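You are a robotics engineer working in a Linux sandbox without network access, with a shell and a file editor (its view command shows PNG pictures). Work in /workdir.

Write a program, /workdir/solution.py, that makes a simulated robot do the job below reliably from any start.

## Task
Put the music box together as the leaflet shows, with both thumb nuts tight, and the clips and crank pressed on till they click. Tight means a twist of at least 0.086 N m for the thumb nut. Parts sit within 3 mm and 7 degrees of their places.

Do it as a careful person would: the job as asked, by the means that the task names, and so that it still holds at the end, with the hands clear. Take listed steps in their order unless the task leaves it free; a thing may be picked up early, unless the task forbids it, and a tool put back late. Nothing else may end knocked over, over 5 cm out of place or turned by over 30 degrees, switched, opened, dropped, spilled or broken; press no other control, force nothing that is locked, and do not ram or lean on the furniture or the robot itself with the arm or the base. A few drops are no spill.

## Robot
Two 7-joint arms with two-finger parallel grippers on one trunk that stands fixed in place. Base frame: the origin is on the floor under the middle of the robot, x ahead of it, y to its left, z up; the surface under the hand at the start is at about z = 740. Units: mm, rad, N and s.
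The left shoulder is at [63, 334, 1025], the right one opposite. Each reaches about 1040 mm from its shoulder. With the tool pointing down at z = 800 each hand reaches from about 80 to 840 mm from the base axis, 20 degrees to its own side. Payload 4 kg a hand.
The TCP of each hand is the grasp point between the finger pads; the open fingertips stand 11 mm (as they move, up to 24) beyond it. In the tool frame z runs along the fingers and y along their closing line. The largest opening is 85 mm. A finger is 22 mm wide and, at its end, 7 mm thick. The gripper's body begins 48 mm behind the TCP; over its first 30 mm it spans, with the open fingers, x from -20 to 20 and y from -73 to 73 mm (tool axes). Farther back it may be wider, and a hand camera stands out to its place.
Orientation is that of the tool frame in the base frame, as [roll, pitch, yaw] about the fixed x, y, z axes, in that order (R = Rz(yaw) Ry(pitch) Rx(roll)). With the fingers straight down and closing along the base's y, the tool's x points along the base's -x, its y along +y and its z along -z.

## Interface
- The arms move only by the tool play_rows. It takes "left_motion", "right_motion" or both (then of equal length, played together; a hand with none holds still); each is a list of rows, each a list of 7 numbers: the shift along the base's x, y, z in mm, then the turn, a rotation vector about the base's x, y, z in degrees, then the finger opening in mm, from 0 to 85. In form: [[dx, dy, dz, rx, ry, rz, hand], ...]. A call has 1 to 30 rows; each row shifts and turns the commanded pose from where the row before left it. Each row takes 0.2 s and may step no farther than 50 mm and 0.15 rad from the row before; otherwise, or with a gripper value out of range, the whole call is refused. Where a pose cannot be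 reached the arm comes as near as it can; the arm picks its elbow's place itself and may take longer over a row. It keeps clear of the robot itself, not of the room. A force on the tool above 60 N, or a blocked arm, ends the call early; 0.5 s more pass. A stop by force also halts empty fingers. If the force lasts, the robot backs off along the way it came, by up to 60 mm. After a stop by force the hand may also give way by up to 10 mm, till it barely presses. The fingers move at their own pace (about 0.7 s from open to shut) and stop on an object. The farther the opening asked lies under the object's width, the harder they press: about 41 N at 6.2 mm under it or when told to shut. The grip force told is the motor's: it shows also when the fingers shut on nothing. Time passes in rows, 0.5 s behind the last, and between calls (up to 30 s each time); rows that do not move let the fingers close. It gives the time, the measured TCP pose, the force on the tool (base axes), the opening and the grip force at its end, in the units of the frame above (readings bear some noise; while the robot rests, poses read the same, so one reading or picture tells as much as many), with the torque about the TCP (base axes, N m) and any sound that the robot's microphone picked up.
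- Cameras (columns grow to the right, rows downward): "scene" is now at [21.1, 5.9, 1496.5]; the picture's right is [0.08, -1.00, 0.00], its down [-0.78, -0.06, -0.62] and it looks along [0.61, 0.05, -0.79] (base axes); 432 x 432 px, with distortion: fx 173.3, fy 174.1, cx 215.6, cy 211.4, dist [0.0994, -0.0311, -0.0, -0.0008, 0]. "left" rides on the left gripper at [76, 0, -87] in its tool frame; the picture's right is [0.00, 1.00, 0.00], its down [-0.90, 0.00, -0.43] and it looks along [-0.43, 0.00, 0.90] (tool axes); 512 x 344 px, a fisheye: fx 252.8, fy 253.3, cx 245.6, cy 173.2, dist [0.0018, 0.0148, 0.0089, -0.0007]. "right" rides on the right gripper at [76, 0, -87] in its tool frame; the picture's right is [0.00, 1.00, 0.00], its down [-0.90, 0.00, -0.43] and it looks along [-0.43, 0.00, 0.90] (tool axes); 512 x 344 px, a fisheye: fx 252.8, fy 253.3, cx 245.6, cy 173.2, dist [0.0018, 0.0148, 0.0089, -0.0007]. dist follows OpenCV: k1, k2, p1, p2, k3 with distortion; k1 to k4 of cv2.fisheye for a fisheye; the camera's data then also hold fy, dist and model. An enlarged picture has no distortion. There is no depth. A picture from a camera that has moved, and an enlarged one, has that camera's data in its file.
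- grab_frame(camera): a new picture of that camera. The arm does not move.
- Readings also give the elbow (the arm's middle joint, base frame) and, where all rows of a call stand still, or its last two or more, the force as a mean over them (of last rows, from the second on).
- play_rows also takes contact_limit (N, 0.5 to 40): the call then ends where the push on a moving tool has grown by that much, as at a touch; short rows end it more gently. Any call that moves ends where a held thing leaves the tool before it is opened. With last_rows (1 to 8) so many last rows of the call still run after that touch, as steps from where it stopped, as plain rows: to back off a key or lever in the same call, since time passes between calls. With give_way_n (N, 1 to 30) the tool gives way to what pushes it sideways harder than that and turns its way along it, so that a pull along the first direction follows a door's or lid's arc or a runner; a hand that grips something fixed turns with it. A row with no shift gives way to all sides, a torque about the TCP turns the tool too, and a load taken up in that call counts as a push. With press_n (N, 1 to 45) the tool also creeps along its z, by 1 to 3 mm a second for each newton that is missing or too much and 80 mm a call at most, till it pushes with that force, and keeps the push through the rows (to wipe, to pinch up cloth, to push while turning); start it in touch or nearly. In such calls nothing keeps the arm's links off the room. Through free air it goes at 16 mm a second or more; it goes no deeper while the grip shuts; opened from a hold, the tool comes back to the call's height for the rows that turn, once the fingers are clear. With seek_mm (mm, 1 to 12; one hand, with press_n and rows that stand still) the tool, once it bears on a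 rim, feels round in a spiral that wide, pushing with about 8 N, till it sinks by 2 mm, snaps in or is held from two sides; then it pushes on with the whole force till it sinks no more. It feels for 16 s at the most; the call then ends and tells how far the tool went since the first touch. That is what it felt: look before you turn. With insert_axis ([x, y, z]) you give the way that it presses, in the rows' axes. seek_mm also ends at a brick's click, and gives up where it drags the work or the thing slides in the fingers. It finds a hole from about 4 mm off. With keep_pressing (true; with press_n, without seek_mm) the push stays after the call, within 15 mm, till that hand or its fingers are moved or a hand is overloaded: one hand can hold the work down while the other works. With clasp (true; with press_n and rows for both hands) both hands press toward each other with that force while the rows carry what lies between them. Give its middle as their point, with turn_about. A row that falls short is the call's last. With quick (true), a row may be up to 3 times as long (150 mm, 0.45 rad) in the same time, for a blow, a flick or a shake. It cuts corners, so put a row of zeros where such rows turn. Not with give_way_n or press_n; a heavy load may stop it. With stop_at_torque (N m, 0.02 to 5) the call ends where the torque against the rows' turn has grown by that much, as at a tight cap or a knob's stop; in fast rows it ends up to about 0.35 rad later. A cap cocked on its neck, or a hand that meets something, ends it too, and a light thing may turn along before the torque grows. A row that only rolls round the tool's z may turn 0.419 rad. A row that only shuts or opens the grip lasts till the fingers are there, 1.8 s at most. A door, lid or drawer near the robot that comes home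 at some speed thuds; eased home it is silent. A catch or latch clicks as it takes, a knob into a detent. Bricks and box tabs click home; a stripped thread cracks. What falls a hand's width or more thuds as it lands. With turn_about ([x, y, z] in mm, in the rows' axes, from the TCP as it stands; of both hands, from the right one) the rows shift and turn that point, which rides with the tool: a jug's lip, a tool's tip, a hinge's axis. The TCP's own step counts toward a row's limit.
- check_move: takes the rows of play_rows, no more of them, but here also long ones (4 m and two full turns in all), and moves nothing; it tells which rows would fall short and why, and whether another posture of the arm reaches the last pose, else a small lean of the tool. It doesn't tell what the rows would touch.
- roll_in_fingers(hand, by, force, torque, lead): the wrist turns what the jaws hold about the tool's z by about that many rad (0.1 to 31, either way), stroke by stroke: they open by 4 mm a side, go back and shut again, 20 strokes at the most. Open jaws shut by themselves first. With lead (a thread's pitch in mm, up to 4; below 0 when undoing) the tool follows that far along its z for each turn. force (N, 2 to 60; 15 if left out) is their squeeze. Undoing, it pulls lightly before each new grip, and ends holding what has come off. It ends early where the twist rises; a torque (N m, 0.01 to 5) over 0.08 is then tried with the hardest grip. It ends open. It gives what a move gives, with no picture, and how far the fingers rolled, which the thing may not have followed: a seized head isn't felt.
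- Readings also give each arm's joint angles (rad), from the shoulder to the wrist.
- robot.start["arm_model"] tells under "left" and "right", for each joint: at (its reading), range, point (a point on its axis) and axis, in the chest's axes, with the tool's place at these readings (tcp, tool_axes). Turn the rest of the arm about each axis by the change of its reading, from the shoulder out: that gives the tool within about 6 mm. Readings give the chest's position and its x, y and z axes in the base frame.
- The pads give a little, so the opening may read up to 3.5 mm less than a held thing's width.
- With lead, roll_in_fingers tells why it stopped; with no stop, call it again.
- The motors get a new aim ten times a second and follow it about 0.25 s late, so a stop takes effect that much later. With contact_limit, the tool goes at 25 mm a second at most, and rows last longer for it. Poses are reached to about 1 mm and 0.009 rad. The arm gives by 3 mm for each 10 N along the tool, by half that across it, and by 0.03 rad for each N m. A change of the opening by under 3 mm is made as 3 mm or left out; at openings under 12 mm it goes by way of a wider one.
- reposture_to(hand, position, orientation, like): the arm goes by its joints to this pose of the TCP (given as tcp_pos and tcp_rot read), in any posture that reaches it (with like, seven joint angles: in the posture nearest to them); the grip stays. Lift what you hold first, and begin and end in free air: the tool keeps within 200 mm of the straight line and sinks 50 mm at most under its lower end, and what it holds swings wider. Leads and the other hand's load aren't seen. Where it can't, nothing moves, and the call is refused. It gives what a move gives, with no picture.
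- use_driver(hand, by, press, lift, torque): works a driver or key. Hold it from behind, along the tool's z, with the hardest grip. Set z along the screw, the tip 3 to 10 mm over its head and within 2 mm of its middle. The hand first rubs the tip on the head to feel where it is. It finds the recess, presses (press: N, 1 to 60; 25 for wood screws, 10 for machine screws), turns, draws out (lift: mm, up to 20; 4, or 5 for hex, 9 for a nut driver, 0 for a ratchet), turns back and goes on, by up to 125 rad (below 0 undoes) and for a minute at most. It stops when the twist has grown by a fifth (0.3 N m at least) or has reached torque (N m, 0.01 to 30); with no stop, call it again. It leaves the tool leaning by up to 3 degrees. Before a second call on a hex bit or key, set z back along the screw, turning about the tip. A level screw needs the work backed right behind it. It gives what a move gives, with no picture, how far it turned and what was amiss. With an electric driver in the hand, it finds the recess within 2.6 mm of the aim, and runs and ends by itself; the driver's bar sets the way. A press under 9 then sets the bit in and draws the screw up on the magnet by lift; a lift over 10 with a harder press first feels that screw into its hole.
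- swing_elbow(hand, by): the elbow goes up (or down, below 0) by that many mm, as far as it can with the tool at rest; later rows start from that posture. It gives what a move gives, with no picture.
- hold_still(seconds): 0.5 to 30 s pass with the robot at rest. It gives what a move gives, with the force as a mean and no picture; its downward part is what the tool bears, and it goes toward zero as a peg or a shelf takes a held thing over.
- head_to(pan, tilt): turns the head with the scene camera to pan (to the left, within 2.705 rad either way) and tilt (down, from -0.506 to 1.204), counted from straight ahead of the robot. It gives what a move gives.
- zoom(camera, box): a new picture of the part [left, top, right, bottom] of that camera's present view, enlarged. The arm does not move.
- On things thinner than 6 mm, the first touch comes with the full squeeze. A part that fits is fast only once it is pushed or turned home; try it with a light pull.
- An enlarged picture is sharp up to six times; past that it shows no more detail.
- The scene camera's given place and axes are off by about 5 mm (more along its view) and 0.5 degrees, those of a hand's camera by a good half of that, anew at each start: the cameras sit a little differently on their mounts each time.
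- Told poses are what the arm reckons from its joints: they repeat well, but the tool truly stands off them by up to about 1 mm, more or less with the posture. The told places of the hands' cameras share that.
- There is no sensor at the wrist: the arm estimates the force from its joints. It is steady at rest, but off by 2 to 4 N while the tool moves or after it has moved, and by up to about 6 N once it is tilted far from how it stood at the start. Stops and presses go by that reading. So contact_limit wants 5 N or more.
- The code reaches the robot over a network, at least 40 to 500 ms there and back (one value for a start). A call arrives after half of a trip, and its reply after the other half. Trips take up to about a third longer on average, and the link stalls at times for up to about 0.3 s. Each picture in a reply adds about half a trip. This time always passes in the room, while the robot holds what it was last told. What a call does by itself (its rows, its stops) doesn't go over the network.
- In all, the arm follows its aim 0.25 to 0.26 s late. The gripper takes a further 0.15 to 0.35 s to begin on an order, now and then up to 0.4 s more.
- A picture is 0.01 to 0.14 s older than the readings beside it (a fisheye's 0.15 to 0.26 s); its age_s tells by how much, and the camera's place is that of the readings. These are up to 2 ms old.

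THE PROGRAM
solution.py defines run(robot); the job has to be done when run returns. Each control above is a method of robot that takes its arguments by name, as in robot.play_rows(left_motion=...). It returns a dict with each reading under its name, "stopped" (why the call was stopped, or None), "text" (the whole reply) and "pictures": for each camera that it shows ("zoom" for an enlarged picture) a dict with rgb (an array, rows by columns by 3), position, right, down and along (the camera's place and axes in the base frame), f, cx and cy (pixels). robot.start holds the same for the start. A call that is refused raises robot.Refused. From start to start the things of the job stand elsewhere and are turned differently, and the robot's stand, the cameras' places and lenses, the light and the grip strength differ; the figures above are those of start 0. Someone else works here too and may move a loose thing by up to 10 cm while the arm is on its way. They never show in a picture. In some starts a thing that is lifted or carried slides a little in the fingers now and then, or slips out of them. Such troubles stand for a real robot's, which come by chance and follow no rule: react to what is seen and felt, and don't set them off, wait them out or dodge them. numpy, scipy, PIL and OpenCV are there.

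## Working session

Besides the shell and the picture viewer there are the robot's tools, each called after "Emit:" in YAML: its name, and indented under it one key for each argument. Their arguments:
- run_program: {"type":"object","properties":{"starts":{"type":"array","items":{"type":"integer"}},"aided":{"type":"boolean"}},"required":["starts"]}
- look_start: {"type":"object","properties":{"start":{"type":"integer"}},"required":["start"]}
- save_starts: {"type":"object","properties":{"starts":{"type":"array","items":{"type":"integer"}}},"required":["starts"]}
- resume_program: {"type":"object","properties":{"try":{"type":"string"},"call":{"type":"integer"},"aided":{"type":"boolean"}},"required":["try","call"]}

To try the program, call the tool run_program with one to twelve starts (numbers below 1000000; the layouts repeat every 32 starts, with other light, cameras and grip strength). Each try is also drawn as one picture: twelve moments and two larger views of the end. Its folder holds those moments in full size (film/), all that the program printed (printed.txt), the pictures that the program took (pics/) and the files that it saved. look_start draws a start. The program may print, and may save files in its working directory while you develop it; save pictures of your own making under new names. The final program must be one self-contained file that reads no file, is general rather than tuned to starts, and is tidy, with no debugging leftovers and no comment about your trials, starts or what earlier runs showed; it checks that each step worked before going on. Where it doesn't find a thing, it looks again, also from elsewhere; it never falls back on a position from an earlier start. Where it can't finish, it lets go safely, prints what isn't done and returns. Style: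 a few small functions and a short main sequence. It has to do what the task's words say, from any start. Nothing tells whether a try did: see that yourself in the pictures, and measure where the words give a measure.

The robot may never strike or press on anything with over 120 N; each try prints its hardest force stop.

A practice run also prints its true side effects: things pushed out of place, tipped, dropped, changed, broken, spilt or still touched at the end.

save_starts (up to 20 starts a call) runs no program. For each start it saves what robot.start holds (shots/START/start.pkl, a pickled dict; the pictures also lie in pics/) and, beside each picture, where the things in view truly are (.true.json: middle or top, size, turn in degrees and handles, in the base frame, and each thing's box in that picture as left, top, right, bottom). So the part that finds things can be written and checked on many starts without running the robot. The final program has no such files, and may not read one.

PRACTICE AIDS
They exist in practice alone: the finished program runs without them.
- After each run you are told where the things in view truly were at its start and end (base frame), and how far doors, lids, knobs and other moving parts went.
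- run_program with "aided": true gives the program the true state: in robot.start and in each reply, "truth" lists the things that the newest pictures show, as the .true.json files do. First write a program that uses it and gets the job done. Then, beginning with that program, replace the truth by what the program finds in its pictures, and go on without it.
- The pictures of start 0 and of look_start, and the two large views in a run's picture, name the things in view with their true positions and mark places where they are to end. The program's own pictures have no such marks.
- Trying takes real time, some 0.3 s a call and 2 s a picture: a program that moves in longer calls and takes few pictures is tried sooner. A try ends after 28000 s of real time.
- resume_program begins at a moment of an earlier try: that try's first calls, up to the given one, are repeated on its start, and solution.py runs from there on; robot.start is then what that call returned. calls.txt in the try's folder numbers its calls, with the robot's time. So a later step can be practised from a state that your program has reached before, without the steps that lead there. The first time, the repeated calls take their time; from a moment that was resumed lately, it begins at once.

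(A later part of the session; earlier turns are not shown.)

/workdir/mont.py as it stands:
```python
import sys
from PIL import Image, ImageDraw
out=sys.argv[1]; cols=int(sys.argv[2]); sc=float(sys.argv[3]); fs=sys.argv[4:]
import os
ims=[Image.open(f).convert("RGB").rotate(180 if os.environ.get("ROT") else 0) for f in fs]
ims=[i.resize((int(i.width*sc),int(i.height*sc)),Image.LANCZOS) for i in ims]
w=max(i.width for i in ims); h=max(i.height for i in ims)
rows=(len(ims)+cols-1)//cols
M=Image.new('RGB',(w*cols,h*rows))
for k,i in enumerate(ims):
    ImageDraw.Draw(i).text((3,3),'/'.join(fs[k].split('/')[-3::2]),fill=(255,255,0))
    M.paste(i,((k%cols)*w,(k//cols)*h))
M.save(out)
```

Emit:
run_program:
  starts: [99,131,153,108,109,110,111,112,113,115,116,120]

```text
start 99: the program ran to its end; ended at 1570 s after 522 calls; force stops 0; side effects: none; picture: runs/049_start99/film.png
truly, at the start (base frame, mm): pin cylinder middle [782.0, 298.0, 772.0], turned -2.0 degrees; comb block middle [709.0, 432.0, 756.0], turned 99.0 degrees; steel comb middle [596.0, 212.0, 759.0], turned -92.0 degrees; flywheel middle [563.0, 13.0, 767.0], turned 4.0 degrees; trinket drawer middle [621.0, -413.0, 761.0], turned -90.0 degrees; clear cover middle [832.0, -319.0, 788.0], turned -25.0 degrees; bearing clip middle [635.0, 291.0, 754.0], turned -176.0 degrees; bearing clip middle [519.0, 354.0, 752.0], turned 178.0 degrees; thumb nut middle [507.0, 231.0, 748.0], turned -29.0 degrees; thumb nut middle [736.0, 315.0, 755.0], turned 67.0 degrees; crank middle [653.0, -285.0, 763.0], turned 39.0 degrees; music box work board middle [674.0, -1.0, 758.0], turned -92.0 degrees; music box case middle [719.0, -2.0, 789.0], turned -92.0 degrees
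truly, at the end (base frame, mm): pin cylinder middle [742.0, -30.0, 818.0], turned 178.0 degrees; comb block middle [691.0, -3.0, 804.0], turned 87.0 degrees; steel comb middle [702.0, -3.0, 817.0], turned -92.0 degrees; flywheel middle [702.0, 74.0, 813.0], turned 64.0 degrees; trinket drawer middle [681.0, 6.0, 769.0], turned -92.0 degrees; clear cover middle [725.0, 5.0, 828.0], turned -93.0 degrees; bearing clip middle [745.0, 53.0, 825.0], turned 88.0 degrees; bearing clip middle [740.0, -59.0, 825.0], turned -92.0 degrees; thumb nut middle [690.0, -26.0, 827.0], turned -146.0 degrees; thumb nut middle [692.0, 21.0, 827.0], turned 71.0 degrees; crank middle [738.0, -129.0, 806.0], turned -2.0 degrees
The music box is put together.

start 131: the program ran to its end; ended at 1490 s after 489 calls; force stops 0; side effects: none; picture: runs/049_start131/film.png
truly, at the start (base frame, mm): pin cylinder middle [782.0, 297.0, 772.0], turned -2.0 degrees; comb block middle [710.0, 432.0, 756.0], turned 99.0 degrees; steel comb middle [596.0, 211.0, 759.0], turned -92.0 degrees; flywheel middle [563.0, 13.0, 767.0], turned 4.0 degrees; trinket drawer middle [621.0, -413.0, 761.0], turned -90.0 degrees; clear cover middle [832.0, -319.0, 788.0], turned -25.0 degrees; bearing clip middle [636.0, 291.0, 754.0], turned -176.0 degrees; bearing clip middle [519.0, 354.0, 752.0], turned 178.0 degrees; thumb nut middle [507.0, 231.0, 748.0], turned -29.0 degrees; thumb nut middle [736.0, 315.0, 755.0], turned 67.0 degrees; crank middle [653.0, -286.0, 763.0], turned 39.0 degrees; music box work board middle [674.0, -1.0, 758.0], turned -92.0 degrees; music box case middle [719.0, -3.0, 789.0], turned -92.0 degrees
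truly, at the end (base frame, mm): pin cylinder middle [739.0, -36.0, 818.0], turned 178.0 degrees; comb block middle [688.0, -9.0, 804.0], turned 88.0 degrees; steel comb middle [699.0, -10.0, 817.0], turned -92.0 degrees; flywheel middle [698.0, 67.0, 813.0], turned 109.0 degrees; trinket drawer middle [678.0, -1.0, 769.0], turned -92.0 degrees; clear cover middle [721.0, -3.0, 828.0], turned -92.0 degrees; bearing clip middle [741.0, 47.0, 825.0], turned 88.0 degrees; bearing clip middle [738.0, -65.0, 825.0], turned -92.0 degrees; thumb nut middle [688.0, 15.0, 827.0], turned -36.0 degrees; thumb nut middle [687.0, -33.0, 827.0], turned 34.0 degrees; crank middle [737.0, -135.0, 806.0], turned -2.0 degrees
The music box is put together.

start 153: the program ran to its end; ended at 1747 s after 573 calls; force stops 0; side effects: none; picture: runs/049_start153/film.png
truly, at the start (base frame, mm): pin cylinder middle [742.0, 308.0, 772.0], turned 6.0 degrees; comb block middle [561.0, 353.0, 758.0], turned 111.0 degrees; steel comb middle [569.0, 199.0, 759.0], turned -85.0 degrees; flywheel middle [515.0, -198.0, 759.0], turned 18.0 degrees; trinket drawer middle [655.0, -407.0, 764.0], turned 56.0 degrees; clear cover middle [839.0, -333.0, 789.0], turned -14.0 degrees; bearing clip middle [628.0, 130.0, 754.0], turned -104.0 degrees; bearing clip middle [647.0, 215.0, 754.0], turned 61.0 degrees; thumb nut middle [527.0, 279.0, 755.0], turned 22.0 degrees; thumb nut middle [493.0, 373.0, 755.0], turned -125.0 degrees; crank middle [571.0, -276.0, 763.0], turned 2.0 degrees; music box work board middle [672.0, -2.0, 758.0], turned -85.0 degrees; music box case middle [717.0, 2.0, 789.0], turned -85.0 degrees
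truly, at the end (base frame, mm): pin cylinder middle [740.0, -29.0, 818.0], turned -174.0 degrees; comb block middle [686.0, -10.0, 804.0], turned -84.0 degrees; steel comb middle [697.0, -9.0, 817.0], turned -84.0 degrees; flywheel middle [685.0, 68.0, 813.0], turned 108.0 degrees; trinket drawer middle [675.0, -3.0, 769.0], turned -84.0 degrees; clear cover middle [718.0, 2.0, 828.0], turned -84.0 degrees; bearing clip middle [743.0, -58.0, 825.0], turned 96.0 degrees; bearing clip middle [731.0, 53.0, 825.0], turned 96.0 degrees; thumb nut middle [683.0, 14.0, 827.0], turned 16.0 degrees; thumb nut middle [688.0, -34.0, 827.0], turned -57.0 degrees; crank middle [752.0, -128.0, 806.0], turned 6.0 degrees
Trying again: the thumb nut is no longer where it was.
Trying again: the case is not to be seen.
The music box is put together.

start 108: the program ran to its end; ended at 1661 s after 498 calls; force stops 0; side effects: none; picture: runs/049_start108/film.png
truly, at the start (base frame, mm): pin cylinder middle [695.0, 354.0, 772.0], turned -1.0 degrees; comb block middle [482.0, 50.0, 758.0], turned 144.0 degrees; steel comb middle [511.0, 265.0, 759.0], turned -91.0 degrees; trinket drawer middle [463.0, -353.0, 761.0], turned -175.0 degrees; clear cover middle [698.0, -324.0, 788.0], turned -2.0 degrees; bearing clip middle [777.0, 179.0, 748.0], turned -10.0 degrees; bearing clip middle [451.0, 401.0, 754.0], turned -64.0 degrees; thumb nut middle [545.0, 469.0, 755.0], turned 100.0 degrees; thumb nut middle [642.0, 255.0, 755.0], turned -81.0 degrees; crank middle [569.0, -245.0, 763.0], turned 68.0 degrees; music box case middle [637.0, 53.0, 789.0], turned -91.0 degrees; music box work board middle [592.0, 54.0, 758.0], turned -91.0 degrees
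truly, at the end (base frame, mm): pin cylinder middle [659.0, 23.0, 818.0], turned 0.0 degrees; comb block middle [608.0, 48.0, 804.0], turned -90.0 degrees; steel comb middle [619.0, 48.0, 817.0], turned -90.0 degrees; flywheel middle [616.0, 124.0, 813.0], turned 39.0 degrees; trinket drawer middle [573.0, 56.0, 769.0], turned -91.0 degrees; clear cover middle [642.0, 55.0, 828.0], turned -90.0 degrees; bearing clip middle [660.0, -6.0, 825.0], turned 90.0 degrees; bearing clip middle [660.0, 106.0, 825.0], turned 90.0 degrees; thumb nut middle [608.0, 23.0, 827.0], turned -18.0 degrees; thumb nut middle [608.0, 71.0, 827.0], turned -50.0 degrees; crank middle [658.0, -77.0, 806.0], turned 0.0 degrees
The music box is put together.

start 109: the program ran to its end; ended at 1476 s after 516 calls; force stops 0; side effects: none; picture: runs/049_start109/film.png
truly, at the start (base frame, mm): pin cylinder middle [770.0, 319.0, 772.0], turned -4.0 degrees; comb block middle [521.0, 394.0, 758.0], turned -177.0 degrees; steel comb middle [581.0, 242.0, 759.0], turned -94.0 degrees; flywheel middle [499.0, 56.0, 767.0], turned 91.0 degrees; trinket drawer middle [500.0, -372.0, 761.0], turned 80.0 degrees; clear cover middle [682.0, -356.0, 789.0], turned 177.0 degrees; bearing clip middle [702.0, 179.0, 754.0], turned -70.0 degrees; bearing clip middle [638.0, 398.0, 754.0], turned 149.0 degrees; thumb nut middle [529.0, 236.0, 755.0], turned 151.0 degrees; thumb nut middle [841.0, 268.0, 748.0], turned -66.0 degrees; crank middle [577.0, -223.0, 763.0], turned -126.0 degrees; music box work board middle [648.0, 26.0, 758.0], turned -94.0 degrees; music box case middle [693.0, 22.0, 789.0], turned -94.0 degrees
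truly, at the end (base frame, mm): pin cylinder middle [712.0, -11.0, 818.0], turned 176.0 degrees; comb block middle [662.0, 18.0, 804.0], turned 86.0 degrees; steel comb middle [673.0, 17.0, 817.0], turned -95.0 degrees; flywheel middle [675.0, 93.0, 813.0], turned -163.0 degrees; trinket drawer middle [652.0, 27.0, 769.0], turned -94.0 degrees; clear cover middle [697.0, 23.0, 828.0], turned -94.0 degrees; bearing clip middle [709.0, -40.0, 825.0], turned -93.0 degrees; bearing clip middle [718.0, 71.0, 825.0], turned 86.0 degrees; thumb nut middle [664.0, 41.0, 827.0], turned 141.0 degrees; thumb nut middle [660.0, -7.0, 827.0], turned 161.0 degrees; crank middle [705.0, -111.0, 806.0], turned -4.0 degrees
The music box is put together.

start 110: the program ran to its end; ended at 1893 s after 643 calls; force stops 0; side effects: none; picture: runs/049_start110/film.png
truly, at the start (base frame, mm): pin cylinder middle [710.0, 228.0, 772.0], turned -2.0 degrees; comb block middle [450.0, 192.0, 758.0], turned 88.0 degrees; steel comb middle [524.0, 143.0, 759.0], turned -92.0 degrees; flywheel middle [765.0, -284.0, 759.0], turned 50.0 degrees; trinket drawer middle [485.0, -437.0, 765.0], turned -173.0 degrees; clear cover middle [625.0, -424.0, 789.0], turned 99.0 degrees; bearing clip middle [483.0, 255.0, 754.0], turned 153.0 degrees; bearing clip middle [764.0, 329.0, 754.0], turned -42.0 degrees; thumb nut middle [630.0, 74.0, 755.0], turned -169.0 degrees; thumb nut middle [739.0, 101.0, 755.0], turned 101.0 degrees; crank middle [744.0, -348.0, 755.0], turned -95.0 degrees; music box case middle [646.0, -71.0, 789.0], turned -92.0 degrees; music box work board middle [601.0, -70.0, 758.0], turned -92.0 degrees
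truly, at the end (base frame, mm): pin cylinder middle [667.0, -107.0, 818.0], turned -2.0 degrees; comb block middle [616.0, -80.0, 804.0], turned 88.0 degrees; steel comb middle [627.0, -80.0, 817.0], turned -92.0 degrees; flywheel middle [627.0, -3.0, 813.0], turned 110.0 degrees; trinket drawer middle [606.0, -72.0, 769.0], turned -92.0 degrees; clear cover middle [651.0, -72.0, 828.0], turned -92.0 degrees; bearing clip middle [666.0, -136.0, 825.0], turned -93.0 degrees; bearing clip middle [670.0, -24.0, 825.0], turned 88.0 degrees; thumb nut middle [617.0, -56.0, 827.0], turned -180.0 degrees; thumb nut middle [615.0, -104.0, 827.0], turned 53.0 degrees; crank middle [664.0, -206.0, 806.0], turned -2.0 degrees
Trying again: the bearing clip is not in its seat.
Trying again: the left arm was stopped in row 14 (left hand): the held thing left the tool; the commanded pose is now the measured one.
Trying again: the right arm was stopped in row 9 (right hand): the held thing left the tool; the commanded pose is now the measured one.
The music box is put together.

start 111: the program ran to its end; ended at 1606 s after 541 calls; force stops 1, the hardest at 61 N; side effects: none; picture: runs/049_start111/film.png
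truly, at the start (base frame, mm): pin cylinder middle [760.0, 276.0, 772.0], turned 1.0 degrees; comb block middle [560.0, 45.0, 758.0], turned -58.0 degrees; steel comb middle [578.0, 183.0, 759.0], turned -89.0 degrees; flywheel middle [491.0, -122.0, 759.0], turned 95.0 degrees; trinket drawer middle [547.0, -433.0, 763.0], turned -39.0 degrees; clear cover middle [838.0, -338.0, 788.0], turned -24.0 degrees; bearing clip middle [723.0, 161.0, 754.0], turned 75.0 degrees; bearing clip middle [811.0, 204.0, 754.0], turned 159.0 degrees; thumb nut middle [582.0, 373.0, 755.0], turned 48.0 degrees; thumb nut middle [693.0, 219.0, 755.0], turned 56.0 degrees; crank middle [538.0, -302.0, 763.0], turned -69.0 degrees; music box work board middle [664.0, -26.0, 758.0], turned -89.0 degrees; music box case middle [709.0, -26.0, 789.0], turned -89.0 degrees
truly, at the end (base frame, mm): pin cylinder middle [731.0, -61.0, 818.0], turned 1.0 degrees; comb block middle [679.0, -37.0, 804.0], turned -89.0 degrees; steel comb middle [691.0, -37.0, 817.0], turned -90.0 degrees; flywheel middle [686.0, 40.0, 813.0], turned 20.0 degrees; trinket drawer middle [669.0, -28.0, 769.0], turned -90.0 degrees; clear cover middle [712.0, -28.0, 828.0], turned -90.0 degrees; bearing clip middle [731.0, -91.0, 825.0], turned 90.0 degrees; bearing clip middle [731.0, 21.0, 825.0], turned 90.0 degrees; thumb nut middle [679.0, -61.0, 827.0], turned 85.0 degrees; thumb nut middle [679.0, -13.0, 827.0], turned 53.0 degrees; crank middle [732.0, -161.0, 806.0], turned 1.0 degrees
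Trying again: the bearing clip is not in its seat.
The music box is put together.

start 112: the program ran to its end; ended at 1986 s after 599 calls; force stops 0; side effects: none; picture: runs/049_start112/film.png
truly, at the start (base frame, mm): pin cylinder middle [687.0, 347.0, 772.0], turned -2.0 degrees; comb block middle [733.0, 192.0, 758.0], turned -109.0 degrees; steel comb middle [501.0, 262.0, 759.0], turned -92.0 degrees; flywheel middle [430.0, 145.0, 767.0], turned 175.0 degrees; trinket drawer middle [517.0, -278.0, 765.0], turned -14.0 degrees; clear cover middle [723.0, -309.0, 787.0], turned -125.0 degrees; bearing clip middle [587.0, 370.0, 754.0], turned -3.0 degrees; bearing clip middle [541.0, 354.0, 754.0], turned 69.0 degrees; thumb nut middle [526.0, 184.0, 755.0], turned -17.0 degrees; thumb nut middle [631.0, 479.0, 748.0], turned 171.0 degrees; crank middle [475.0, -369.0, 752.0], turned -74.0 degrees; music box case middle [623.0, 48.0, 789.0], turned -92.0 degrees; music box work board middle [578.0, 49.0, 758.0], turned -92.0 degrees
truly, at the end (base frame, mm): pin cylinder middle [641.0, 14.0, 818.0], turned -2.0 degrees; comb block middle [591.0, 42.0, 804.0], turned -93.0 degrees; steel comb middle [602.0, 41.0, 817.0], turned -93.0 degrees; flywheel middle [602.0, 118.0, 813.0], turned 173.0 degrees; trinket drawer middle [581.0, 49.0, 769.0], turned -93.0 degrees; clear cover middle [626.0, 48.0, 828.0], turned -93.0 degrees; bearing clip middle [640.0, -15.0, 825.0], turned -91.0 degrees; bearing clip middle [645.0, 97.0, 825.0], turned 88.0 degrees; thumb nut middle [592.0, 65.0, 827.0], turned 10.0 degrees; thumb nut middle [589.0, 18.0, 827.0], turned 119.0 degrees; crank middle [637.0, -85.0, 806.0], turned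 -2.0 degrees
Trying again: the crank is not in its seat.
The music box is put together.

start 113: the program ran to its end; ended at 1487 s after 474 calls; force stops 0; side effects: none; picture: runs/049_start113/film.png
truly, at the start (base frame, mm): pin cylinder middle [671.0, 263.0, 772.0], turned 7.0 degrees; comb block middle [526.0, 51.0, 758.0], turned 131.0 degrees; steel comb middle [500.0, 151.0, 759.0], turned -83.0 degrees; flywheel middle [658.0, -177.0, 767.0], turned -107.0 degrees; trinket drawer middle [542.0, -453.0, 764.0], turned -107.0 degrees; clear cover middle [720.0, -306.0, 789.0], turned 0.0 degrees; bearing clip middle [465.0, 268.0, 754.0], turned -95.0 degrees; bearing clip middle [727.0, 110.0, 754.0], turned 95.0 degrees; thumb nut middle [454.0, 129.0, 755.0], turned 16.0 degrees; thumb nut middle [568.0, 292.0, 755.0], turned -47.0 degrees; crank middle [632.0, -445.0, 763.0], turned -120.0 degrees; music box case middle [652.0, -43.0, 789.0], turned -83.0 degrees; music box work board middle [608.0, -48.0, 758.0], turned -83.0 degrees
truly, at the end (base frame, mm): pin cylinder middle [676.0, -75.0, 818.0], turned 6.0 degrees; comb block middle [622.0, -56.0, 804.0], turned 96.0 degrees; steel comb middle [633.0, -54.0, 817.0], turned -85.0 degrees; flywheel middle [621.0, 22.0, 813.0], turned -152.0 degrees; trinket drawer middle [611.0, -48.0, 769.0], turned -84.0 degrees; clear cover middle [654.0, -43.0, 828.0], turned -84.0 degrees; bearing clip middle [679.0, -104.0, 825.0], turned -83.0 degrees; bearing clip middle [667.0, 8.0, 825.0], turned 96.0 degrees; thumb nut middle [619.0, -32.0, 827.0], turned 7.0 degrees; thumb nut middle [625.0, -80.0, 827.0], turned -65.0 degrees; crank middle [687.0, -174.0, 806.0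], turned 6.0 degrees
The music box is put together.

start 115: the program ran to its end; ended at 1513 s after 473 calls; force stops 0; side effects: none; picture: runs/049_start115/film.png
truly, at the start (base frame, mm): pin cylinder middle [678.0, 366.0, 772.0], turned 5.0 degrees; comb block middle [609.0, 334.0, 758.0], turned 146.0 degrees; steel comb middle [504.0, 259.0, 759.0], turned -85.0 degrees; flywheel middle [472.0, 77.0, 767.0], turned 135.0 degrees; trinket drawer middle [501.0, -244.0, 761.0], turned 66.0 degrees; clear cover middle [770.0, -244.0, 789.0], turned -174.0 degrees; bearing clip middle [610.0, 273.0, 754.0], turned -24.0 degrees; bearing clip middle [751.0, 147.0, 754.0], turned -25.0 degrees; thumb nut middle [407.0, 331.0, 748.0], turned -168.0 degrees; thumb nut middle [512.0, 194.0, 755.0], turned 150.0 degrees; crank middle [596.0, -213.0, 763.0], turned 36.0 degrees; music box case middle [650.0, 61.0, 789.0], turned -85.0 degrees; music box work board middle [606.0, 57.0, 758.0], turned -85.0 degrees
truly, at the end (base frame, mm): pin cylinder middle [676.0, 29.0, 818.0], turned 6.0 degrees; comb block middle [622.0, 50.0, 804.0], turned 95.0 degrees; steel comb middle [633.0, 50.0, 817.0], turned -85.0 degrees; flywheel middle [622.0, 126.0, 813.0], turned 120.0 degrees; trinket drawer middle [611.0, 57.0, 769.0], turned -85.0 degrees; clear cover middle [654.0, 59.0, 828.0], turned -85.0 degrees; bearing clip middle [668.0, 112.0, 825.0], turned 95.0 degrees; bearing clip middle [678.0, 0.0, 825.0], turned -85.0 degrees; thumb nut middle [624.0, 25.0, 827.0], turned 79.0 degrees; thumb nut middle [619.0, 73.0, 827.0], turned 110.0 degrees; crank middle [686.0, -70.0, 806.0], turned 6.0 degrees
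The music box is put together.

start 116: the program ran to its end; ended at 2060 s after 617 calls; force stops 0; side effects: none; picture: runs/049_start116/film.png
truly, at the start (base frame, mm): pin cylinder middle [659.0, 214.0, 772.0], turned -1.0 degrees; comb block middle [477.0, 25.0, 758.0], turned -119.0 degrees; steel comb middle [474.0, 127.0, 759.0], turned -92.0 degrees; flywheel middle [691.0, -135.0, 767.0], turned -9.0 degrees; trinket drawer middle [442.0, -496.0, 760.0], turned 171.0 degrees; clear cover middle [588.0, -464.0, 789.0], turned -90.0 degrees; bearing clip middle [678.0, 62.0, 754.0], turned -130.0 degrees; bearing clip middle [392.0, 210.0, 751.0], turned 178.0 degrees; thumb nut middle [733.0, 151.0, 750.0], turned -93.0 degrees; thumb nut middle [402.0, -92.0, 755.0], turned 17.0 degrees; crank middle [413.0, -386.0, 763.0], turned -168.0 degrees; music box case middle [597.0, -86.0, 789.0], turned -92.0 degrees; music box work board middle [552.0, -85.0, 758.0], turned -92.0 degrees
truly, at the end (base frame, mm): pin cylinder middle [620.0, -119.0, 818.0], turned -1.0 degrees; comb block middle [569.0, -94.0, 804.0], turned 88.0 degrees; steel comb middle [580.0, -94.0, 817.0], turned -91.0 degrees; flywheel middle [578.0, -17.0, 813.0], turned -9.0 degrees; trinket drawer middle [558.0, -86.0, 769.0], turned -91.0 degrees; clear cover middle [603.0, -86.0, 828.0], turned -91.0 degrees; bearing clip middle [621.0, -36.0, 825.0], turned 89.0 degrees; bearing clip middle [620.0, -148.0, 825.0], turned -90.0 degrees; thumb nut middle [568.0, -117.0, 827.0], turned 38.0 degrees; thumb nut middle [569.0, -69.0, 827.0], turned 175.0 degrees; crank middle [618.0, -218.0, 806.0], turned -1.0 degrees
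Trying again: the bearing clip does not go in.
Trying again: the fingers missed the thumb nut.
The music box is put together.

start 120: the program ran to its end; ended at 1718 s after 500 calls; force stops 0; side effects: none; picture: runs/049_start120/film.png
truly, at the start (base frame, mm): pin cylinder middle [806.0, 178.0, 772.0], turned -2.0 degrees; comb block middle [529.0, -161.0, 758.0], turned -136.0 degrees; steel comb middle [619.0, 94.0, 759.0], turned -92.0 degrees; flywheel middle [552.0, -244.0, 767.0], turned 10.0 degrees; trinket drawer middle [589.0, -486.0, 766.0], turned -175.0 degrees; clear cover middle [765.0, -500.0, 789.0], turned -143.0 degrees; bearing clip middle [678.0, 72.0, 754.0], turned 149.0 degrees; bearing clip middle [607.0, 171.0, 754.0], turned -42.0 degrees; thumb nut middle [540.0, 277.0, 751.0], turned 86.0 degrees; thumb nut middle [722.0, 314.0, 750.0], turned 5.0 degrees; crank middle [611.0, -364.0, 763.0], turned -150.0 degrees; music box work board middle [694.0, -119.0, 758.0], turned -92.0 degrees; music box case middle [739.0, -121.0, 789.0], turned -92.0 degrees
truly, at the end (base frame, mm): pin cylinder middle [755.0, -157.0, 818.0], turned 179.0 degrees; comb block middle [703.0, -132.0, 804.0], turned 89.0 degrees; steel comb middle [714.0, -132.0, 817.0], turned -91.0 degrees; flywheel middle [712.0, -55.0, 813.0], turned -51.0 degrees; trinket drawer middle [693.0, -123.0, 769.0], turned -91.0 degrees; clear cover middle [737.0, -125.0, 828.0], turned -91.0 degrees; bearing clip middle [756.0, -75.0, 825.0], turned 89.0 degrees; bearing clip middle [754.0, -187.0, 825.0], turned -91.0 degrees; thumb nut middle [703.0, -108.0, 827.0], turned 67.0 degrees; thumb nut middle [703.0, -156.0, 827.0],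 turned 31.0 degrees; crank middle [755.0, -257.0, 806.0], turned -1.0 degrees
The music box is put together.
```

```bash
cd /workdir; ls runs/049_start108 | grep -v '^d[0-9]'; awk '/===== fill trinket/,0' runs/049_start108/log.txt | cut -c1-210 | sed "s/, 'insert_axis'.*//" | head -130
```

```text
calls.txt
film
film.png
log.txt
pics
printed.txt
solution.py
===== fill trinket drawer t 1356.4
PLAN trinket drawer cost 1.19 right w54.0 last=True from [-169. -409.   11.] tilts 4 0 end [-99.   1.  10.] cpu 1
376 l repo n1 d[0 0 0] -> [-313.66  502.51  291.35] F[1.3 0.2 1. ] g85.1/0 dj0.09  
377 r play n14 d[ 131.42  217.93 -221.3 ] -> [-170.36 -398.81   68.31] F[-1.3  1.   1.3] g0.0/29 dj0.13  
378 r play n3 d[0. 0. 0.] -> [-170.65 -398.91   68.41] F[-0.8  0.3  0.8] g68.9/0 dj0.13  
  d106 match drawer 0.79 at [-167.8  -410.31   12.45] moved [ 0.93 -1.54  1.88] [-0.8   0.73 -0.37]
380 r play n2 d[  1.9   -1.29 -13.44] -> [-169.23 -400.6    54.81] F[-1.   0.7  1.7] g68.9/0 dj0.14  
381 r play n14 d[  0.53   0.41 -29.84] -> [-168.93 -400.49   25.01] F[-0.3  1.9  1.1] g68.9/0 dj0.14 {'contact_limit': 7} 
382 r play n3 d[0. 0. 0.] -> [-168.84 -399.89   25.11] F[0.5 2.  1.3] g53.9/44 dj0.15  
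383 r play n14 d[ 0.05  0.   30.  ] -> [-168.93 -400.59   55.01] F[ 0.8  1.9 -0.1] g53.9/43 dj0.15 {'contact_limit': 15} 
  d107 match drawer 0.73 at [-167.95 -410.7    42.05] moved [-0.13  0.06 -0.38] [-0.12 -0.44  0.02]
385 r play n17 d[ 88.26 400.27  76.56] -> [-86.31   1.31 132.51] F[-0.2 -0.3  1.5] g53.9/43 dj0.15  
  d108 match drawer 0.74 at [-74.88   1.3  119.89] moved [ 0.03 -0.02 -0.03] [-0.62  0.13 -0.01]
  d109 match case 0.83 at [ 0.15  1.53 42.25] moved [-0.08  0.98 -0.25] [0.13 0.11 0.02]
388 r play n9 d[-46.74   1.06 -97.53] -> [-132.72    1.51   33.91] F[1.2 0.9 0.3] g53.9/44 dj0.13  
389 l play n3 d[0. 0. 0.] -> [-313.06  502.01  291.45] F[ 0.9 -1.2  0.7] g0.0/35 dj0.09  
390 l play n20 d[ 326.08 -444.67 -172.77] -> [ 19.4   60.62 117.35] F[-0.2 -1.   1.2] g0.0/35 dj0.07  
391 l play n6 d[-1.12  0.63 -9.67] -> [ 17.4   60.7  110.55] F[-1.2  0.1  5.3] g0.0/34 dj0.08 {'contact_limit': 7} 
392 l play n7 d[0. 0. 0.] -> [ 17.69  61.3  109.85] F[-12.8   8.   40.7] g0.0/34 dj0.09 {'press_n': 40
393 l play n6 d[-1.92  1.2   0.  ] -> [ 17.59  61.3  109.85] F[-8.9  5.7 39.6] g0.0/34 dj0.09 {'press_n': 40
  d110 match drawer 0.77 at [-121.91    2.     22.3 ] moved [ 0.04 -0.05  0.06] [ 0.04 -0.13  0.08]
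  d111 match case 0.95 at [ 0.32  1.01 42.07] moved [ 0.24 -0.62 -0.43] [0.07 0.05 0.  ]
398 r play n3 d[ 9.28 -0.61  0.42] -> [-124.02    1.32   34.71] F[0.5 1.6 0.7] g53.9/43 dj0.13  
  d112 match drawer 0.76 at [-112.62    1.92   22.37] moved [0.05 0.04 0.06] [ 0.03 -0.11 -0.07]
  d113 match case 0.86 at [ 0.46  1.14 41.86] moved [ 0.17  0.07 -0.64] [ 0.1   0.06 -0.04]
403 r play n2 d[ 0.29  0.06 -0.  ] -> [-122.42    1.54   34.31] F[0.1 1.  0.2] g53.9/43 dj0.13  
404 r play n2 d[-1.04  0.75  3.48] -> [-124.32    1.92   38.51] F[0.9 0.6 0.2] g53.9/43 dj0.17  
405 r play n6 d[ 9.86  0.21 -0.72] -> [-119.23    2.68   37.21] F[-1.4 -0.2  0.1] g53.9/43 dj0.17 {'contact_limit': 7} {'stopped': 'stopped in row 5 (right hand): the force on the tool changed by as much as '}
406 r play n4 d[ 4.76 -0.49  0.58] -> [-119.14    2.78   37.51] F[-1.8 -0.2  1. ] g53.9/44 dj0.17 {'contact_limit': 7} {'stopped': 'stopped in row 4 (right hand): the force on the tool changed by as much as '}
407 r play n28 d[13.7  -1.46 -3.2 ] -> [-104.82    1.47   33.91] F[-0.4 -1.8  0.2] g53.9/44 dj0.13 {'contact_limit': 16} 
408 r play n13 d[21.4  -0.27  0.4 ] -> [-85.01   1.03  33.91] F[-1.6 -2.4  0.3] g53.9/43 dj0.13 {'contact_limit': 7} 
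409 r play n3 d[0. 0. 0.] -> [-84.12   2.14  34.51] F[-0.4  0.1  0.1] g61.2/0 dj0.13  
410 r play n15 d[-0.   -0.05 30.  ] -> [-85.02   1.53  64.51] F[ 0.2  0.9 -0.6] g61.2/0 dj0.13 {'contact_limit': 15} 
411 r play n3 d[-0.   -0.03 19.12] -> [-84.62   2.03  83.91] F[-0.8  0.8  1. ] g61.2/0 dj0.13  
412 r play n3 d[0. 0. 0.] -> [-84.32   1.83  83.01] F[-0.2  1.   1.3] g0.0/35 dj0.13  
413 r play n6 d[-58.53   0.34 -39.68] -> [-143.12    1.68   43.51] F[ 0.   0.8 -0.1] g0.0/35 dj0.05  
414 r play n21 d[46.48 -0.93 -0.18] -> [-120.02    1.57   46.41] F[0.5 0.2 3.8] g0.0/34 dj0.04 {'contact_limit': 7} {'stopped': 'stopped in row 12 (right hand): the force on the tool changed by as much as'}
415 r play n12 d[23.38 -0.53 -3.08] -> [-118.92    1.89   46.61] F[0.  0.  3.6] g0.0/34 dj0.04 {'contact_limit': 7} {'stopped': 'stopped in row 3 (right hand): the force on the tool changed by as much as '}
416 r play n7 d[0. 0. 0.] -> [-115.13    2.74   46.71] F[-10.9  -0.8   8.7] g0.0/34 dj0.02 {'press_n': 12
417 r play n7 d[0. 0. 0.] -> [-114.43    2.55   46.61] F[-3.8  1.3  6.3] g0.0/34 dj0.03 {'press_n': 4
418 r play n5 d[-20.     0.29  -0.  ] -> [-133.52    1.5    43.41] F[0.6 0.1 0.7] g0.0/35 dj0.05  
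419 r play n2 d[-0.9   1.09  3.2 ] -> [-134.35    3.59   47.21] F[0.9 0.5 0.4] g0.0/35 dj0.05  
420 l play n5 d[-0. -0. 30.] -> [ 15.28  62.18 112.75] F[ 1.1  0.5 -0.1] g0.0/34 dj0.08  
421 l play n5 d[ 3.5 -1.6 27. ] -> [ 18.7   60.82 140.05] F[ 0.  -1.4 -0.1] g0.0/35 dj0.09  
422 l play n6 d[  1.78 149.99  80.  ] -> [ 18.72 211.13 219.65] F[ 0.5 -0.6  2.5] g0.0/34 dj0.04  
423 l repo n1 d[0 0 0] -> [-313.25  501.61  290.75] F[1.7 0.6 0.7] g0.0/34 dj0.02  
424 r play n7 d[ 36.89  30.58 114.66] -> [-97.74  34.26 161.51] F[-1.   0.7  1. ] g0.0/35 dj0.15  
425 r play n3 d[0. 0. 0.] -> [-97.84  34.16 161.31] F[-1.1  0.8  0.9] g84.7/0 dj0.15  
427 r play n6 d[ 14.08 -82.87  -3.12] -> [-82.27 -48.34 158.51] F[1.3 0.5 0.4] g84.7/0 dj0.16  
  d114 match case 0.83 at [ 1.42  0.86 41.9 ] moved [ 1.   -0.35 -0.6 ] [ 0.02 -0.08 -0.13]
  d115 match drawer 0.64 at [-35.82  -0.94  25.19] moved [ 6.69 -1.97  3.  ] [ 1.15 -1.57 -0.14]
===== fill crank t 1478.7
PLAN crank cost 0.95 right w12.8 last=True from [ -63. -300.   15.] tilts 32 30 end [  19. -114.   70.] cpu 4
430 r play n3 d[0. 0. 0.] -> [-82.77 -48.45 158.51] F[1.2 0.1 1. ] g22.9/0 dj0.16  
431 r play n21 d[  27.83 -246.35  -83.76] -> [ -52.29 -294.58   74.01] F[1.5 0.4 1.6] g22.9/0 dj0.28  
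  d116 match crank 0.90 at [ -62.06 -301.71   13.94] moved [ 1.38 -1.91 -0.88] [-0.15  0.36 -0.29]
433 r play n2 d[  1.05  -3.17 -15.11] -> [ -51.55 -297.97   59.11] F[1.  1.2 1. ] g22.9/0 dj0.27  
434 r play n15 d[ -1.88  -2.92 -29.96] -> [ -53.31 -300.59   29.41] F[ 0.8  0.7 -0.1] g22.9/0 dj0.23 {'contact_limit': 7} 
435 r play n3 d[0. 0. 0.] -> [ -53.11 -300.49   29.21] F[ 0.6  0.9 -0.1] g12.8/44 dj0.23  
436 r play n14 d[ 2.23  3.15 29.75] -> [ -50.86 -296.66   59.01] F[ 0.1  0.6 -0.6] g12.8/44 dj0.27 {'contact_limit': 15} 
  d117 match crank 0.91 at [ -59.6  -297.87   44.62] moved [0.34 0.34 0.66] [ 0.42 -0.23  0.02]
438 r play n15 d[ 78.74 145.36  67.21] -> [  26.77 -151.24  126.31] F[-0.7  1.6  0.5] g12.8/44 dj0.76  
  d118 match crank 0.88 at [  23.16 -134.7   124.88] moved [ 0.08 -0.04 -0.35] [-0.28 -0.15  0.42]
  d119 match case 0.92 at [ 1.27  0.72 42.26] moved [-0.2  -0.15 -0.24] [0.13 0.06 0.07]
441 r swin n1 d[0 0 0] -> [  26.65 -150.25  125.81] F[-1.6  1.9  0.7] g12.8/44 dj0.24 {'by': 41.89787320640721} 
442 r play n6 d[ -1.26 -22.05 -66.15] -> [  25.45 -172.96   59.91] F[0.2 2.5 0.5] g12.8/44 dj0.23  
443 l play n21 d[ 327.13 -452.28 -170.54] -> [ 20.08  54.03 119.95] F[0.2 0.8 1.1] g0.0/35 dj0.02  
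444 l play n7 d[ -0.57  -0.48 -10.64] -> [ 19.78  54.23 112.15] F[-2.8  1.4  6.6] g0.0/34 dj0.02 {'contact_limit': 7} 
445 l play n7 d[0. 0. 0.] -> [ 19.78  54.13 111.45] F[-16.1   6.8  40.9] g0.0/34 dj0.01 {'press_n': 40
446 l play n7 d[-2.41  1.02  0.  ] -> [ 19.58  54.13 111.55] F[-10.3   5.5  39. ] g0.0/34 dj0.02 {'press_n': 40
  d120 match crank 0.88 at [  21.33 -156.57   58.7 ] moved [-0.01 -0.03 -0.13] [-0.01 -0.36 -0.4 ]
  d121 match case 0.91 at [ 1.33  0.44 42.11] moved [ 0.1  -0.38 -0.39] [ 0.12  0.08 -0.05]
449 r play n3 d[ 0.89  9.26 -1.51] -> [  26.33 -164.05   58.51] F[-1.1  1.4  1.2] g12.8/43 dj0.23  
  d122 match crank 0.89 at [  22.8  -147.07   56.4 ] moved [ 0.02  0.03 -0.04] [ 0.06 -0.03  0.04]
  d123 match case 0.91 at [ 1.6   0.53 42.32] moved [ 0.34  0.01 -0.18] [-0.01  0.07 -0.03]
452 r play n2 d[-0.34  0.45  1.22] -> [  26.23 -163.75   59.41] F[-1.2  1.1  1.2] g12.8/43 dj0.23  
453 r play n9 d[ 0.24 14.    0.  ] -> [  25.75 -150.26   59.21] F[-0.8  1.   1.3] g12.8/44 dj0.23 {'contact_limit': 7} 
454 r play n3 d[0. 0. 0.] -> [  26.14 -149.35   59.11] F[-0.7  2.2  1.9] g20.5/0 dj0.23  
455 r play n14 d[ 0.46 -0.01 30.  ] -> [  25.64 -149.16   89.21] F[-1.2  1.9  0. ] g20.5/1 dj0.23 {'contact_limit': 15} 
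456 r play n5 d[ 0.59 -0.01 34.71] -> [  26.64 -149.45  125.01] F[-1.8  2.1 -0.7] g20.5/0 dj0.23  
457 r play n3 d[0. 0. 0.] -> [  26.64 -149.45  124.41] F[-1.9  2.3 -1.1] g0.0/32 dj0.23  
458 r play n7 d[ -7.81 -17.39 -45.08] -> [  18.47 -167.45   78.91] F[-1.8  3.7  1.4] g0.0/33 dj0.39  
459 r play n10 d[ 0.91 19.01  0.42] -> [  19.83 -156.03   79.91] F[-1.7  1.1  1.8] g0.0/34 dj0.39 {'contact_limit': 7} {'stopped': 'stopped in row 8 (right hand): the force on the tool changed by as much as '}
460 r play n6 d[-0.59  7.61 -0.58] -> [  19.53 -156.04   79.51] F[-1.3  1.   2. ] g0.0/34 dj0.39 {'contact_limit': 7} {'stopped': 'stopped in row 5 (right hand): the force on the tool changed by as much as '}
461 r play n7 d[0. 0. 0.] -> [  20.21 -154.73   79.21] F[ -8.2 -19.9   4.9] g0.0/34 dj0.38 {'press_n': 20
462 r play n7 d[0. 0. 0.] -> [  24.68 -152.27   79.51] F[ -7.8 -32.    7.7] g0.0/34 dj0.38 {'press_n': 33
463 r play n7 d[0. 0. 0.] -> [  22.78 -152.6    79.51] F[ 3.2 -4.   1.6] g0.0/34 dj0.40 {'press_n': 4
464 r play n5 d[ -0.34 -20.    -0.  ] -> [  19.16 -166.54   79.21] F[-0.3  2.9  2.3] g0.0/33 dj0.40  
465 r play n3 d[ 3.46 -6.1   0.3 ] -> [  22.83 -171.8    79.51] F[-0.4  2.1  0.2] g0.0/33 dj0.40  
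466 l play n5 d[-0. -0. 30.] -> [ 16.67  54.39 113.25] F[0.6 1.3 0.8] g0.0/34 dj0.02  
467 l play n5 d[ 5.   1.2 28.5] -> [ 22.16  55.76 141.75] F[-1.1  0.4  0.1] g0.0/34 dj0.02  
468 l play n6 d[  1.78 149.99  80.  ] -> [ 21.37 206.66 221.65] F[0.8 0.  1. ] g0.0/35 dj0.03  
469 l repo n1 d[0 0 0] -> [-312.76  502.42  291.15] F[ 0.   0.6 -1.3] g0.0/34 dj0.02  
===== fill clear cover t 1578.9
PLAN clear cover cost 0.34 right w17.6 last=True from [  67. -376.   39.] tilts 19 15 end [ 2.  1. 39.] cpu 2
470 r play n10 d[  44.44 -208.84   54.46] -> [  69.63 -380.61  135.41] F[-0.6  0.5  0.6] g0.0/32 dj0.13  
471 r play n3 d[0. 0. 0.] -> [  69.63 -380.51  135.21] F[-0.4  0.4  0.6] g31.9/0 dj0.13  
  d124 match cover 0.92 at [  68.52 -378.67   39.6 ] moved [ 1.95 -2.22  0.63] [-0.15 -0.12  0.05]
473 r play n2 d[  2.14  -2.02 -16.27] -> [  72.05 -382.18  118.61] F[0.2 0.8 0.4] g31.9/0 dj0.13  
474 r play n14 d[ -1.53  -0.27 -29.65] -> [  70.96 -382.59   88.31] F[1.4 0.6 1.7] g31.9/0 dj0.10 {'contact_limit': 7} 
475 r play n3 d[0. 0. 0.] -> [  70.86 -382.69   88.51] F[1.  0.3 2.4] g17.6/44 dj0.10  
476 r play n15 d[ 1.3  -0.05 29.97] -> [  72.05 -381.98  118.11] F[ 0.5  1.  -2.4] g17.6/43 dj0.10 {'contact_limit': 15} 
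  d125 match cover 0.91 at [  69.79 -378.21   69.58] moved [ 0.22 -0.41  0.21] [-0.05  0.13 -0.14]
478 r play n18 d[-65.95 383.35  76.77] -> [  1.4    0.54 195.41] F[-0.6  1.7 -2.6] g17.6/44 dj0.44  
  d126 match cover 0.91 at [  2.16   0.54 146.33] moved [-0.11  0.01  0.02] [ 0.16  0.   -0.15]
  d127 match case 0.73 at [ 4.63  2.22 42.18] moved [ 3.08  1.7  -0.32] [ 0.13 -0.39  1.12]
481 r play n4 d[ 3.25  1.82 -4.56] -> [  4.69   1.68 190.21] F[-0.9  2.6 -0.8] g17.6/44 dj0.44  
  d128 match cover 0.90 at [  5.31   1.99 141.53] moved [-0.    0.    0.03] [-0.01  0.05 -0.  ]
  d129 match case 0.82 at [ 4.8   2.58 40.42] moved [-0.12  0.26 -2.08] [0.48 0.01 0.  ]
484 r play n3 d[-0.2  -0.2  -9.43] -> [  4.49   1.58 181.41] F[ 0.1  1.3 -0.8] g17.6/44 dj0.43  
  d130 match cover 0.90 at [  4.95   2.57 132.46] moved [ 0.01 -0.   -0.  ] [-0.01  0.02  0.01]
  d131 match case 0.83 at [ 4.78  2.58 40.36] moved [-0.02 -0.36 -2.14] [0.43 0.01 0.02]
487 r play n2 d[-0.05  0.02 -0.66] -> [  4.69   1.48 180.41] F[-0.2  1.2 -1. ] g17.6/44 dj0.43  
488 r play n30 d[  0.    0.  -55.8] -> [  4.19   1.98 135.01] F[ 0.5  0.7 -0.7] g17.6/44 dj0.42 {'contact_limit': 7} {'stopped': 'stopped in row 27 (right hand): the force on the tool changed by as much as'}
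489 r play n7 d[0. 0. 0.] -> [  4.6    0.58 127.51] F[-2.6  0.4  7.5] g17.6/44 dj0.40 {'press_n': 10
490 r play n3 d[0. 0. 0.] -> [  4.6    0.58 127.61] F[-0.8  0.9  0.7] g24.9/0 dj0.40  
491 r play n14 d[ 0.   -0.02 30.  ] -> [  3.91  -0.23 150.31] F[-1.2  1.  -0.4] g24.9/0 dj0.40 {'contact_limit': 15} 
492 r play n8 d[-45.06  -0.16 146.71] -> [-41.58  -1.11 297.01] F[0.2 1.8 1. ] g24.9/0 dj0.37  
493 r play n3 d[0. 0. 0.] -> [-41.18  -1.01 296.41] F[-0.1  1.9  1.6] g85.1/0 dj0.37  
495 r play n6 d[ -0.72 -82.12 -16.84] -> [-39.92 -82.9  279.71] F[-0.1  0.8  1.4] g85.1/0 dj0.34  
  d132 match case 0.72 at [ 4.89  2.46 42.51] moved [ 0.12 -0.43  0.01] [ 0.09 -0.35 -0.01]
  d133 match cover 0.82 at [ 5.66  1.6  80.12] moved [ 0.85 -0.8   0.11] [0.03 0.42 0.08]
498 r repo n1 d[0 0 0] -> [-299.23 -618.59  289.01] F[0.6 1.5 1.6] g85.1/0 dj0.05  
cpu 317.075838942
```

```bash
cd /workdir && rm -f v/a.png && python3 mont.py v/a.png 3 0.85 runs/049_start108/d1{06,12,14,15,27,32}.jpg; for f in runs/0{29,32,36,37,42,46,49}_*/log.txt; do [ -f $f ] && awk '/===== fill trinket/{p=1} /===== fill crank/{p=0} p' $f | grep 'match drawer' | tail -1 | sed "s#^#$(echo $f | cut -c6-17) #" | cut -c1-125; done
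```

```text
046_start100   d107 match drawer 0.75 at [-47.46   0.79  23.11] moved [-0.46  0.55  0.16] [ 0.08 -1.58  0.16]
046_start101   d130 match drawer 0.75 at [-42.11  -2.74  21.63] moved [-0.05 -0.8  -0.65] [-0.02  0.16 -0.01]
046_start102   d120 match drawer 0.71 at [-41.11   0.52  20.85] moved [ 0.8  -0.51 -1.63] [-0.42  0.4   0.09]
046_start103   d123 match drawer 0.72 at [-41.87  -2.18  21.48] moved [ 0.29 -0.67 -1.01] [-0.12 -1.85  0.12]
046_start104   d122 match drawer 0.86 at [-42.17  -0.25  21.02] moved [ 0.04  0.07 -1.44] [ 0.83  0.4  -0.19]
046_start105   d119 match drawer 0.79 at [-43.36  -0.43  21.66] moved [ 0.09  0.57 -0.79] [-0.37  0.52  0.06]
046_start106   d116 match drawer 0.78 at [-40.73  -0.84  21.62] moved [ 0.04 -0.07 -0.78] [-0.67  0.2   0.04]
046_start107   d110 match drawer 0.86 at [-43.02  -1.66  23.56] moved [0.8  0.01 1.14] [ 1.94 -0.69 -0.46]
046_start114   d111 match drawer 0.74 at [-43.28   0.99  20.76] moved [ 0.01  1.23 -1.89] [ 0.1  -1.3  -0.01]
046_start121   d119 match drawer 0.70 at [-42.43  -1.05  20.9 ] moved [ 0.5  -0.06 -2.02] [-0.45  0.24 -0.22]
046_start98/   d119 match drawer 0.86 at [-43.98   1.03  22.87] moved [ 0.64 -0.02  0.33] [ 0.52 -0.78 -0.15]
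049_start108   d115 match drawer 0.64 at [-35.82  -0.94  25.19] moved [ 6.69 -1.97  3.  ] [ 1.15 -1.57 -0.14]
049_start109   d126 match drawer 0.75 at [-44.67   1.01  22.36] moved [-0.43  0.9  -0.42] [-0.11 -0.55 -0.02]
049_start110   d137 match drawer 0.78 at [-41.32  -1.27  21.9 ] moved [ 0.01 -0.44 -0.59] [-0.39  0.56  0.05]
049_start111   d127 match drawer 0.86 at [-41.11  -2.3   22.9 ] moved [0.54 0.21 0.42] [ 0.54 -0.5  -0.14]
049_start112   d110 match drawer 0.86 at [-45.28  -0.04  22.48] moved [ 0.55 -0.78  0.28] [-0.17 -0.77  0.03]
049_start113   d108 match drawer 0.74 at [-42.57  -3.2   21.43] moved [ 0.22 -0.35 -1.14] [-0.   -1.65  0.11]
049_start115   d113 match drawer 0.82 at [-42.38   0.32  23.65] moved [0.57 0.25 0.8 ] [ 0.31 -0.73 -0.08]
049_start116   d148 match drawer 0.74 at [-43.67   0.54  21.21] moved [-0.04 -0.41 -1.  ] [ 0.39 -1.03 -0.18]
049_start120   d115 match drawer 0.80 at [-46.96  -4.75  22.09] moved [ 0.26  0.32 -0.51] [ 0.31 -0.51 -0.06]
049_start131   d115 match drawer 0.84 at [-41.74  -0.04  22.87] moved [ 0.31 -0.66  0.08] [ 0.52 -0.39 -0.12]
049_start153   d136 match drawer 0.71 at [-44.61  -1.32  23.03] moved [-0.56  0.71  0.29] [-0.42 -1.96 -0.16]
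049_start99/   d121 match drawer 0.88 at [-42.41   3.59  21.82] moved [ 0.32  0.09 -0.65] [ 1.25 -0.55 -0.31]
```

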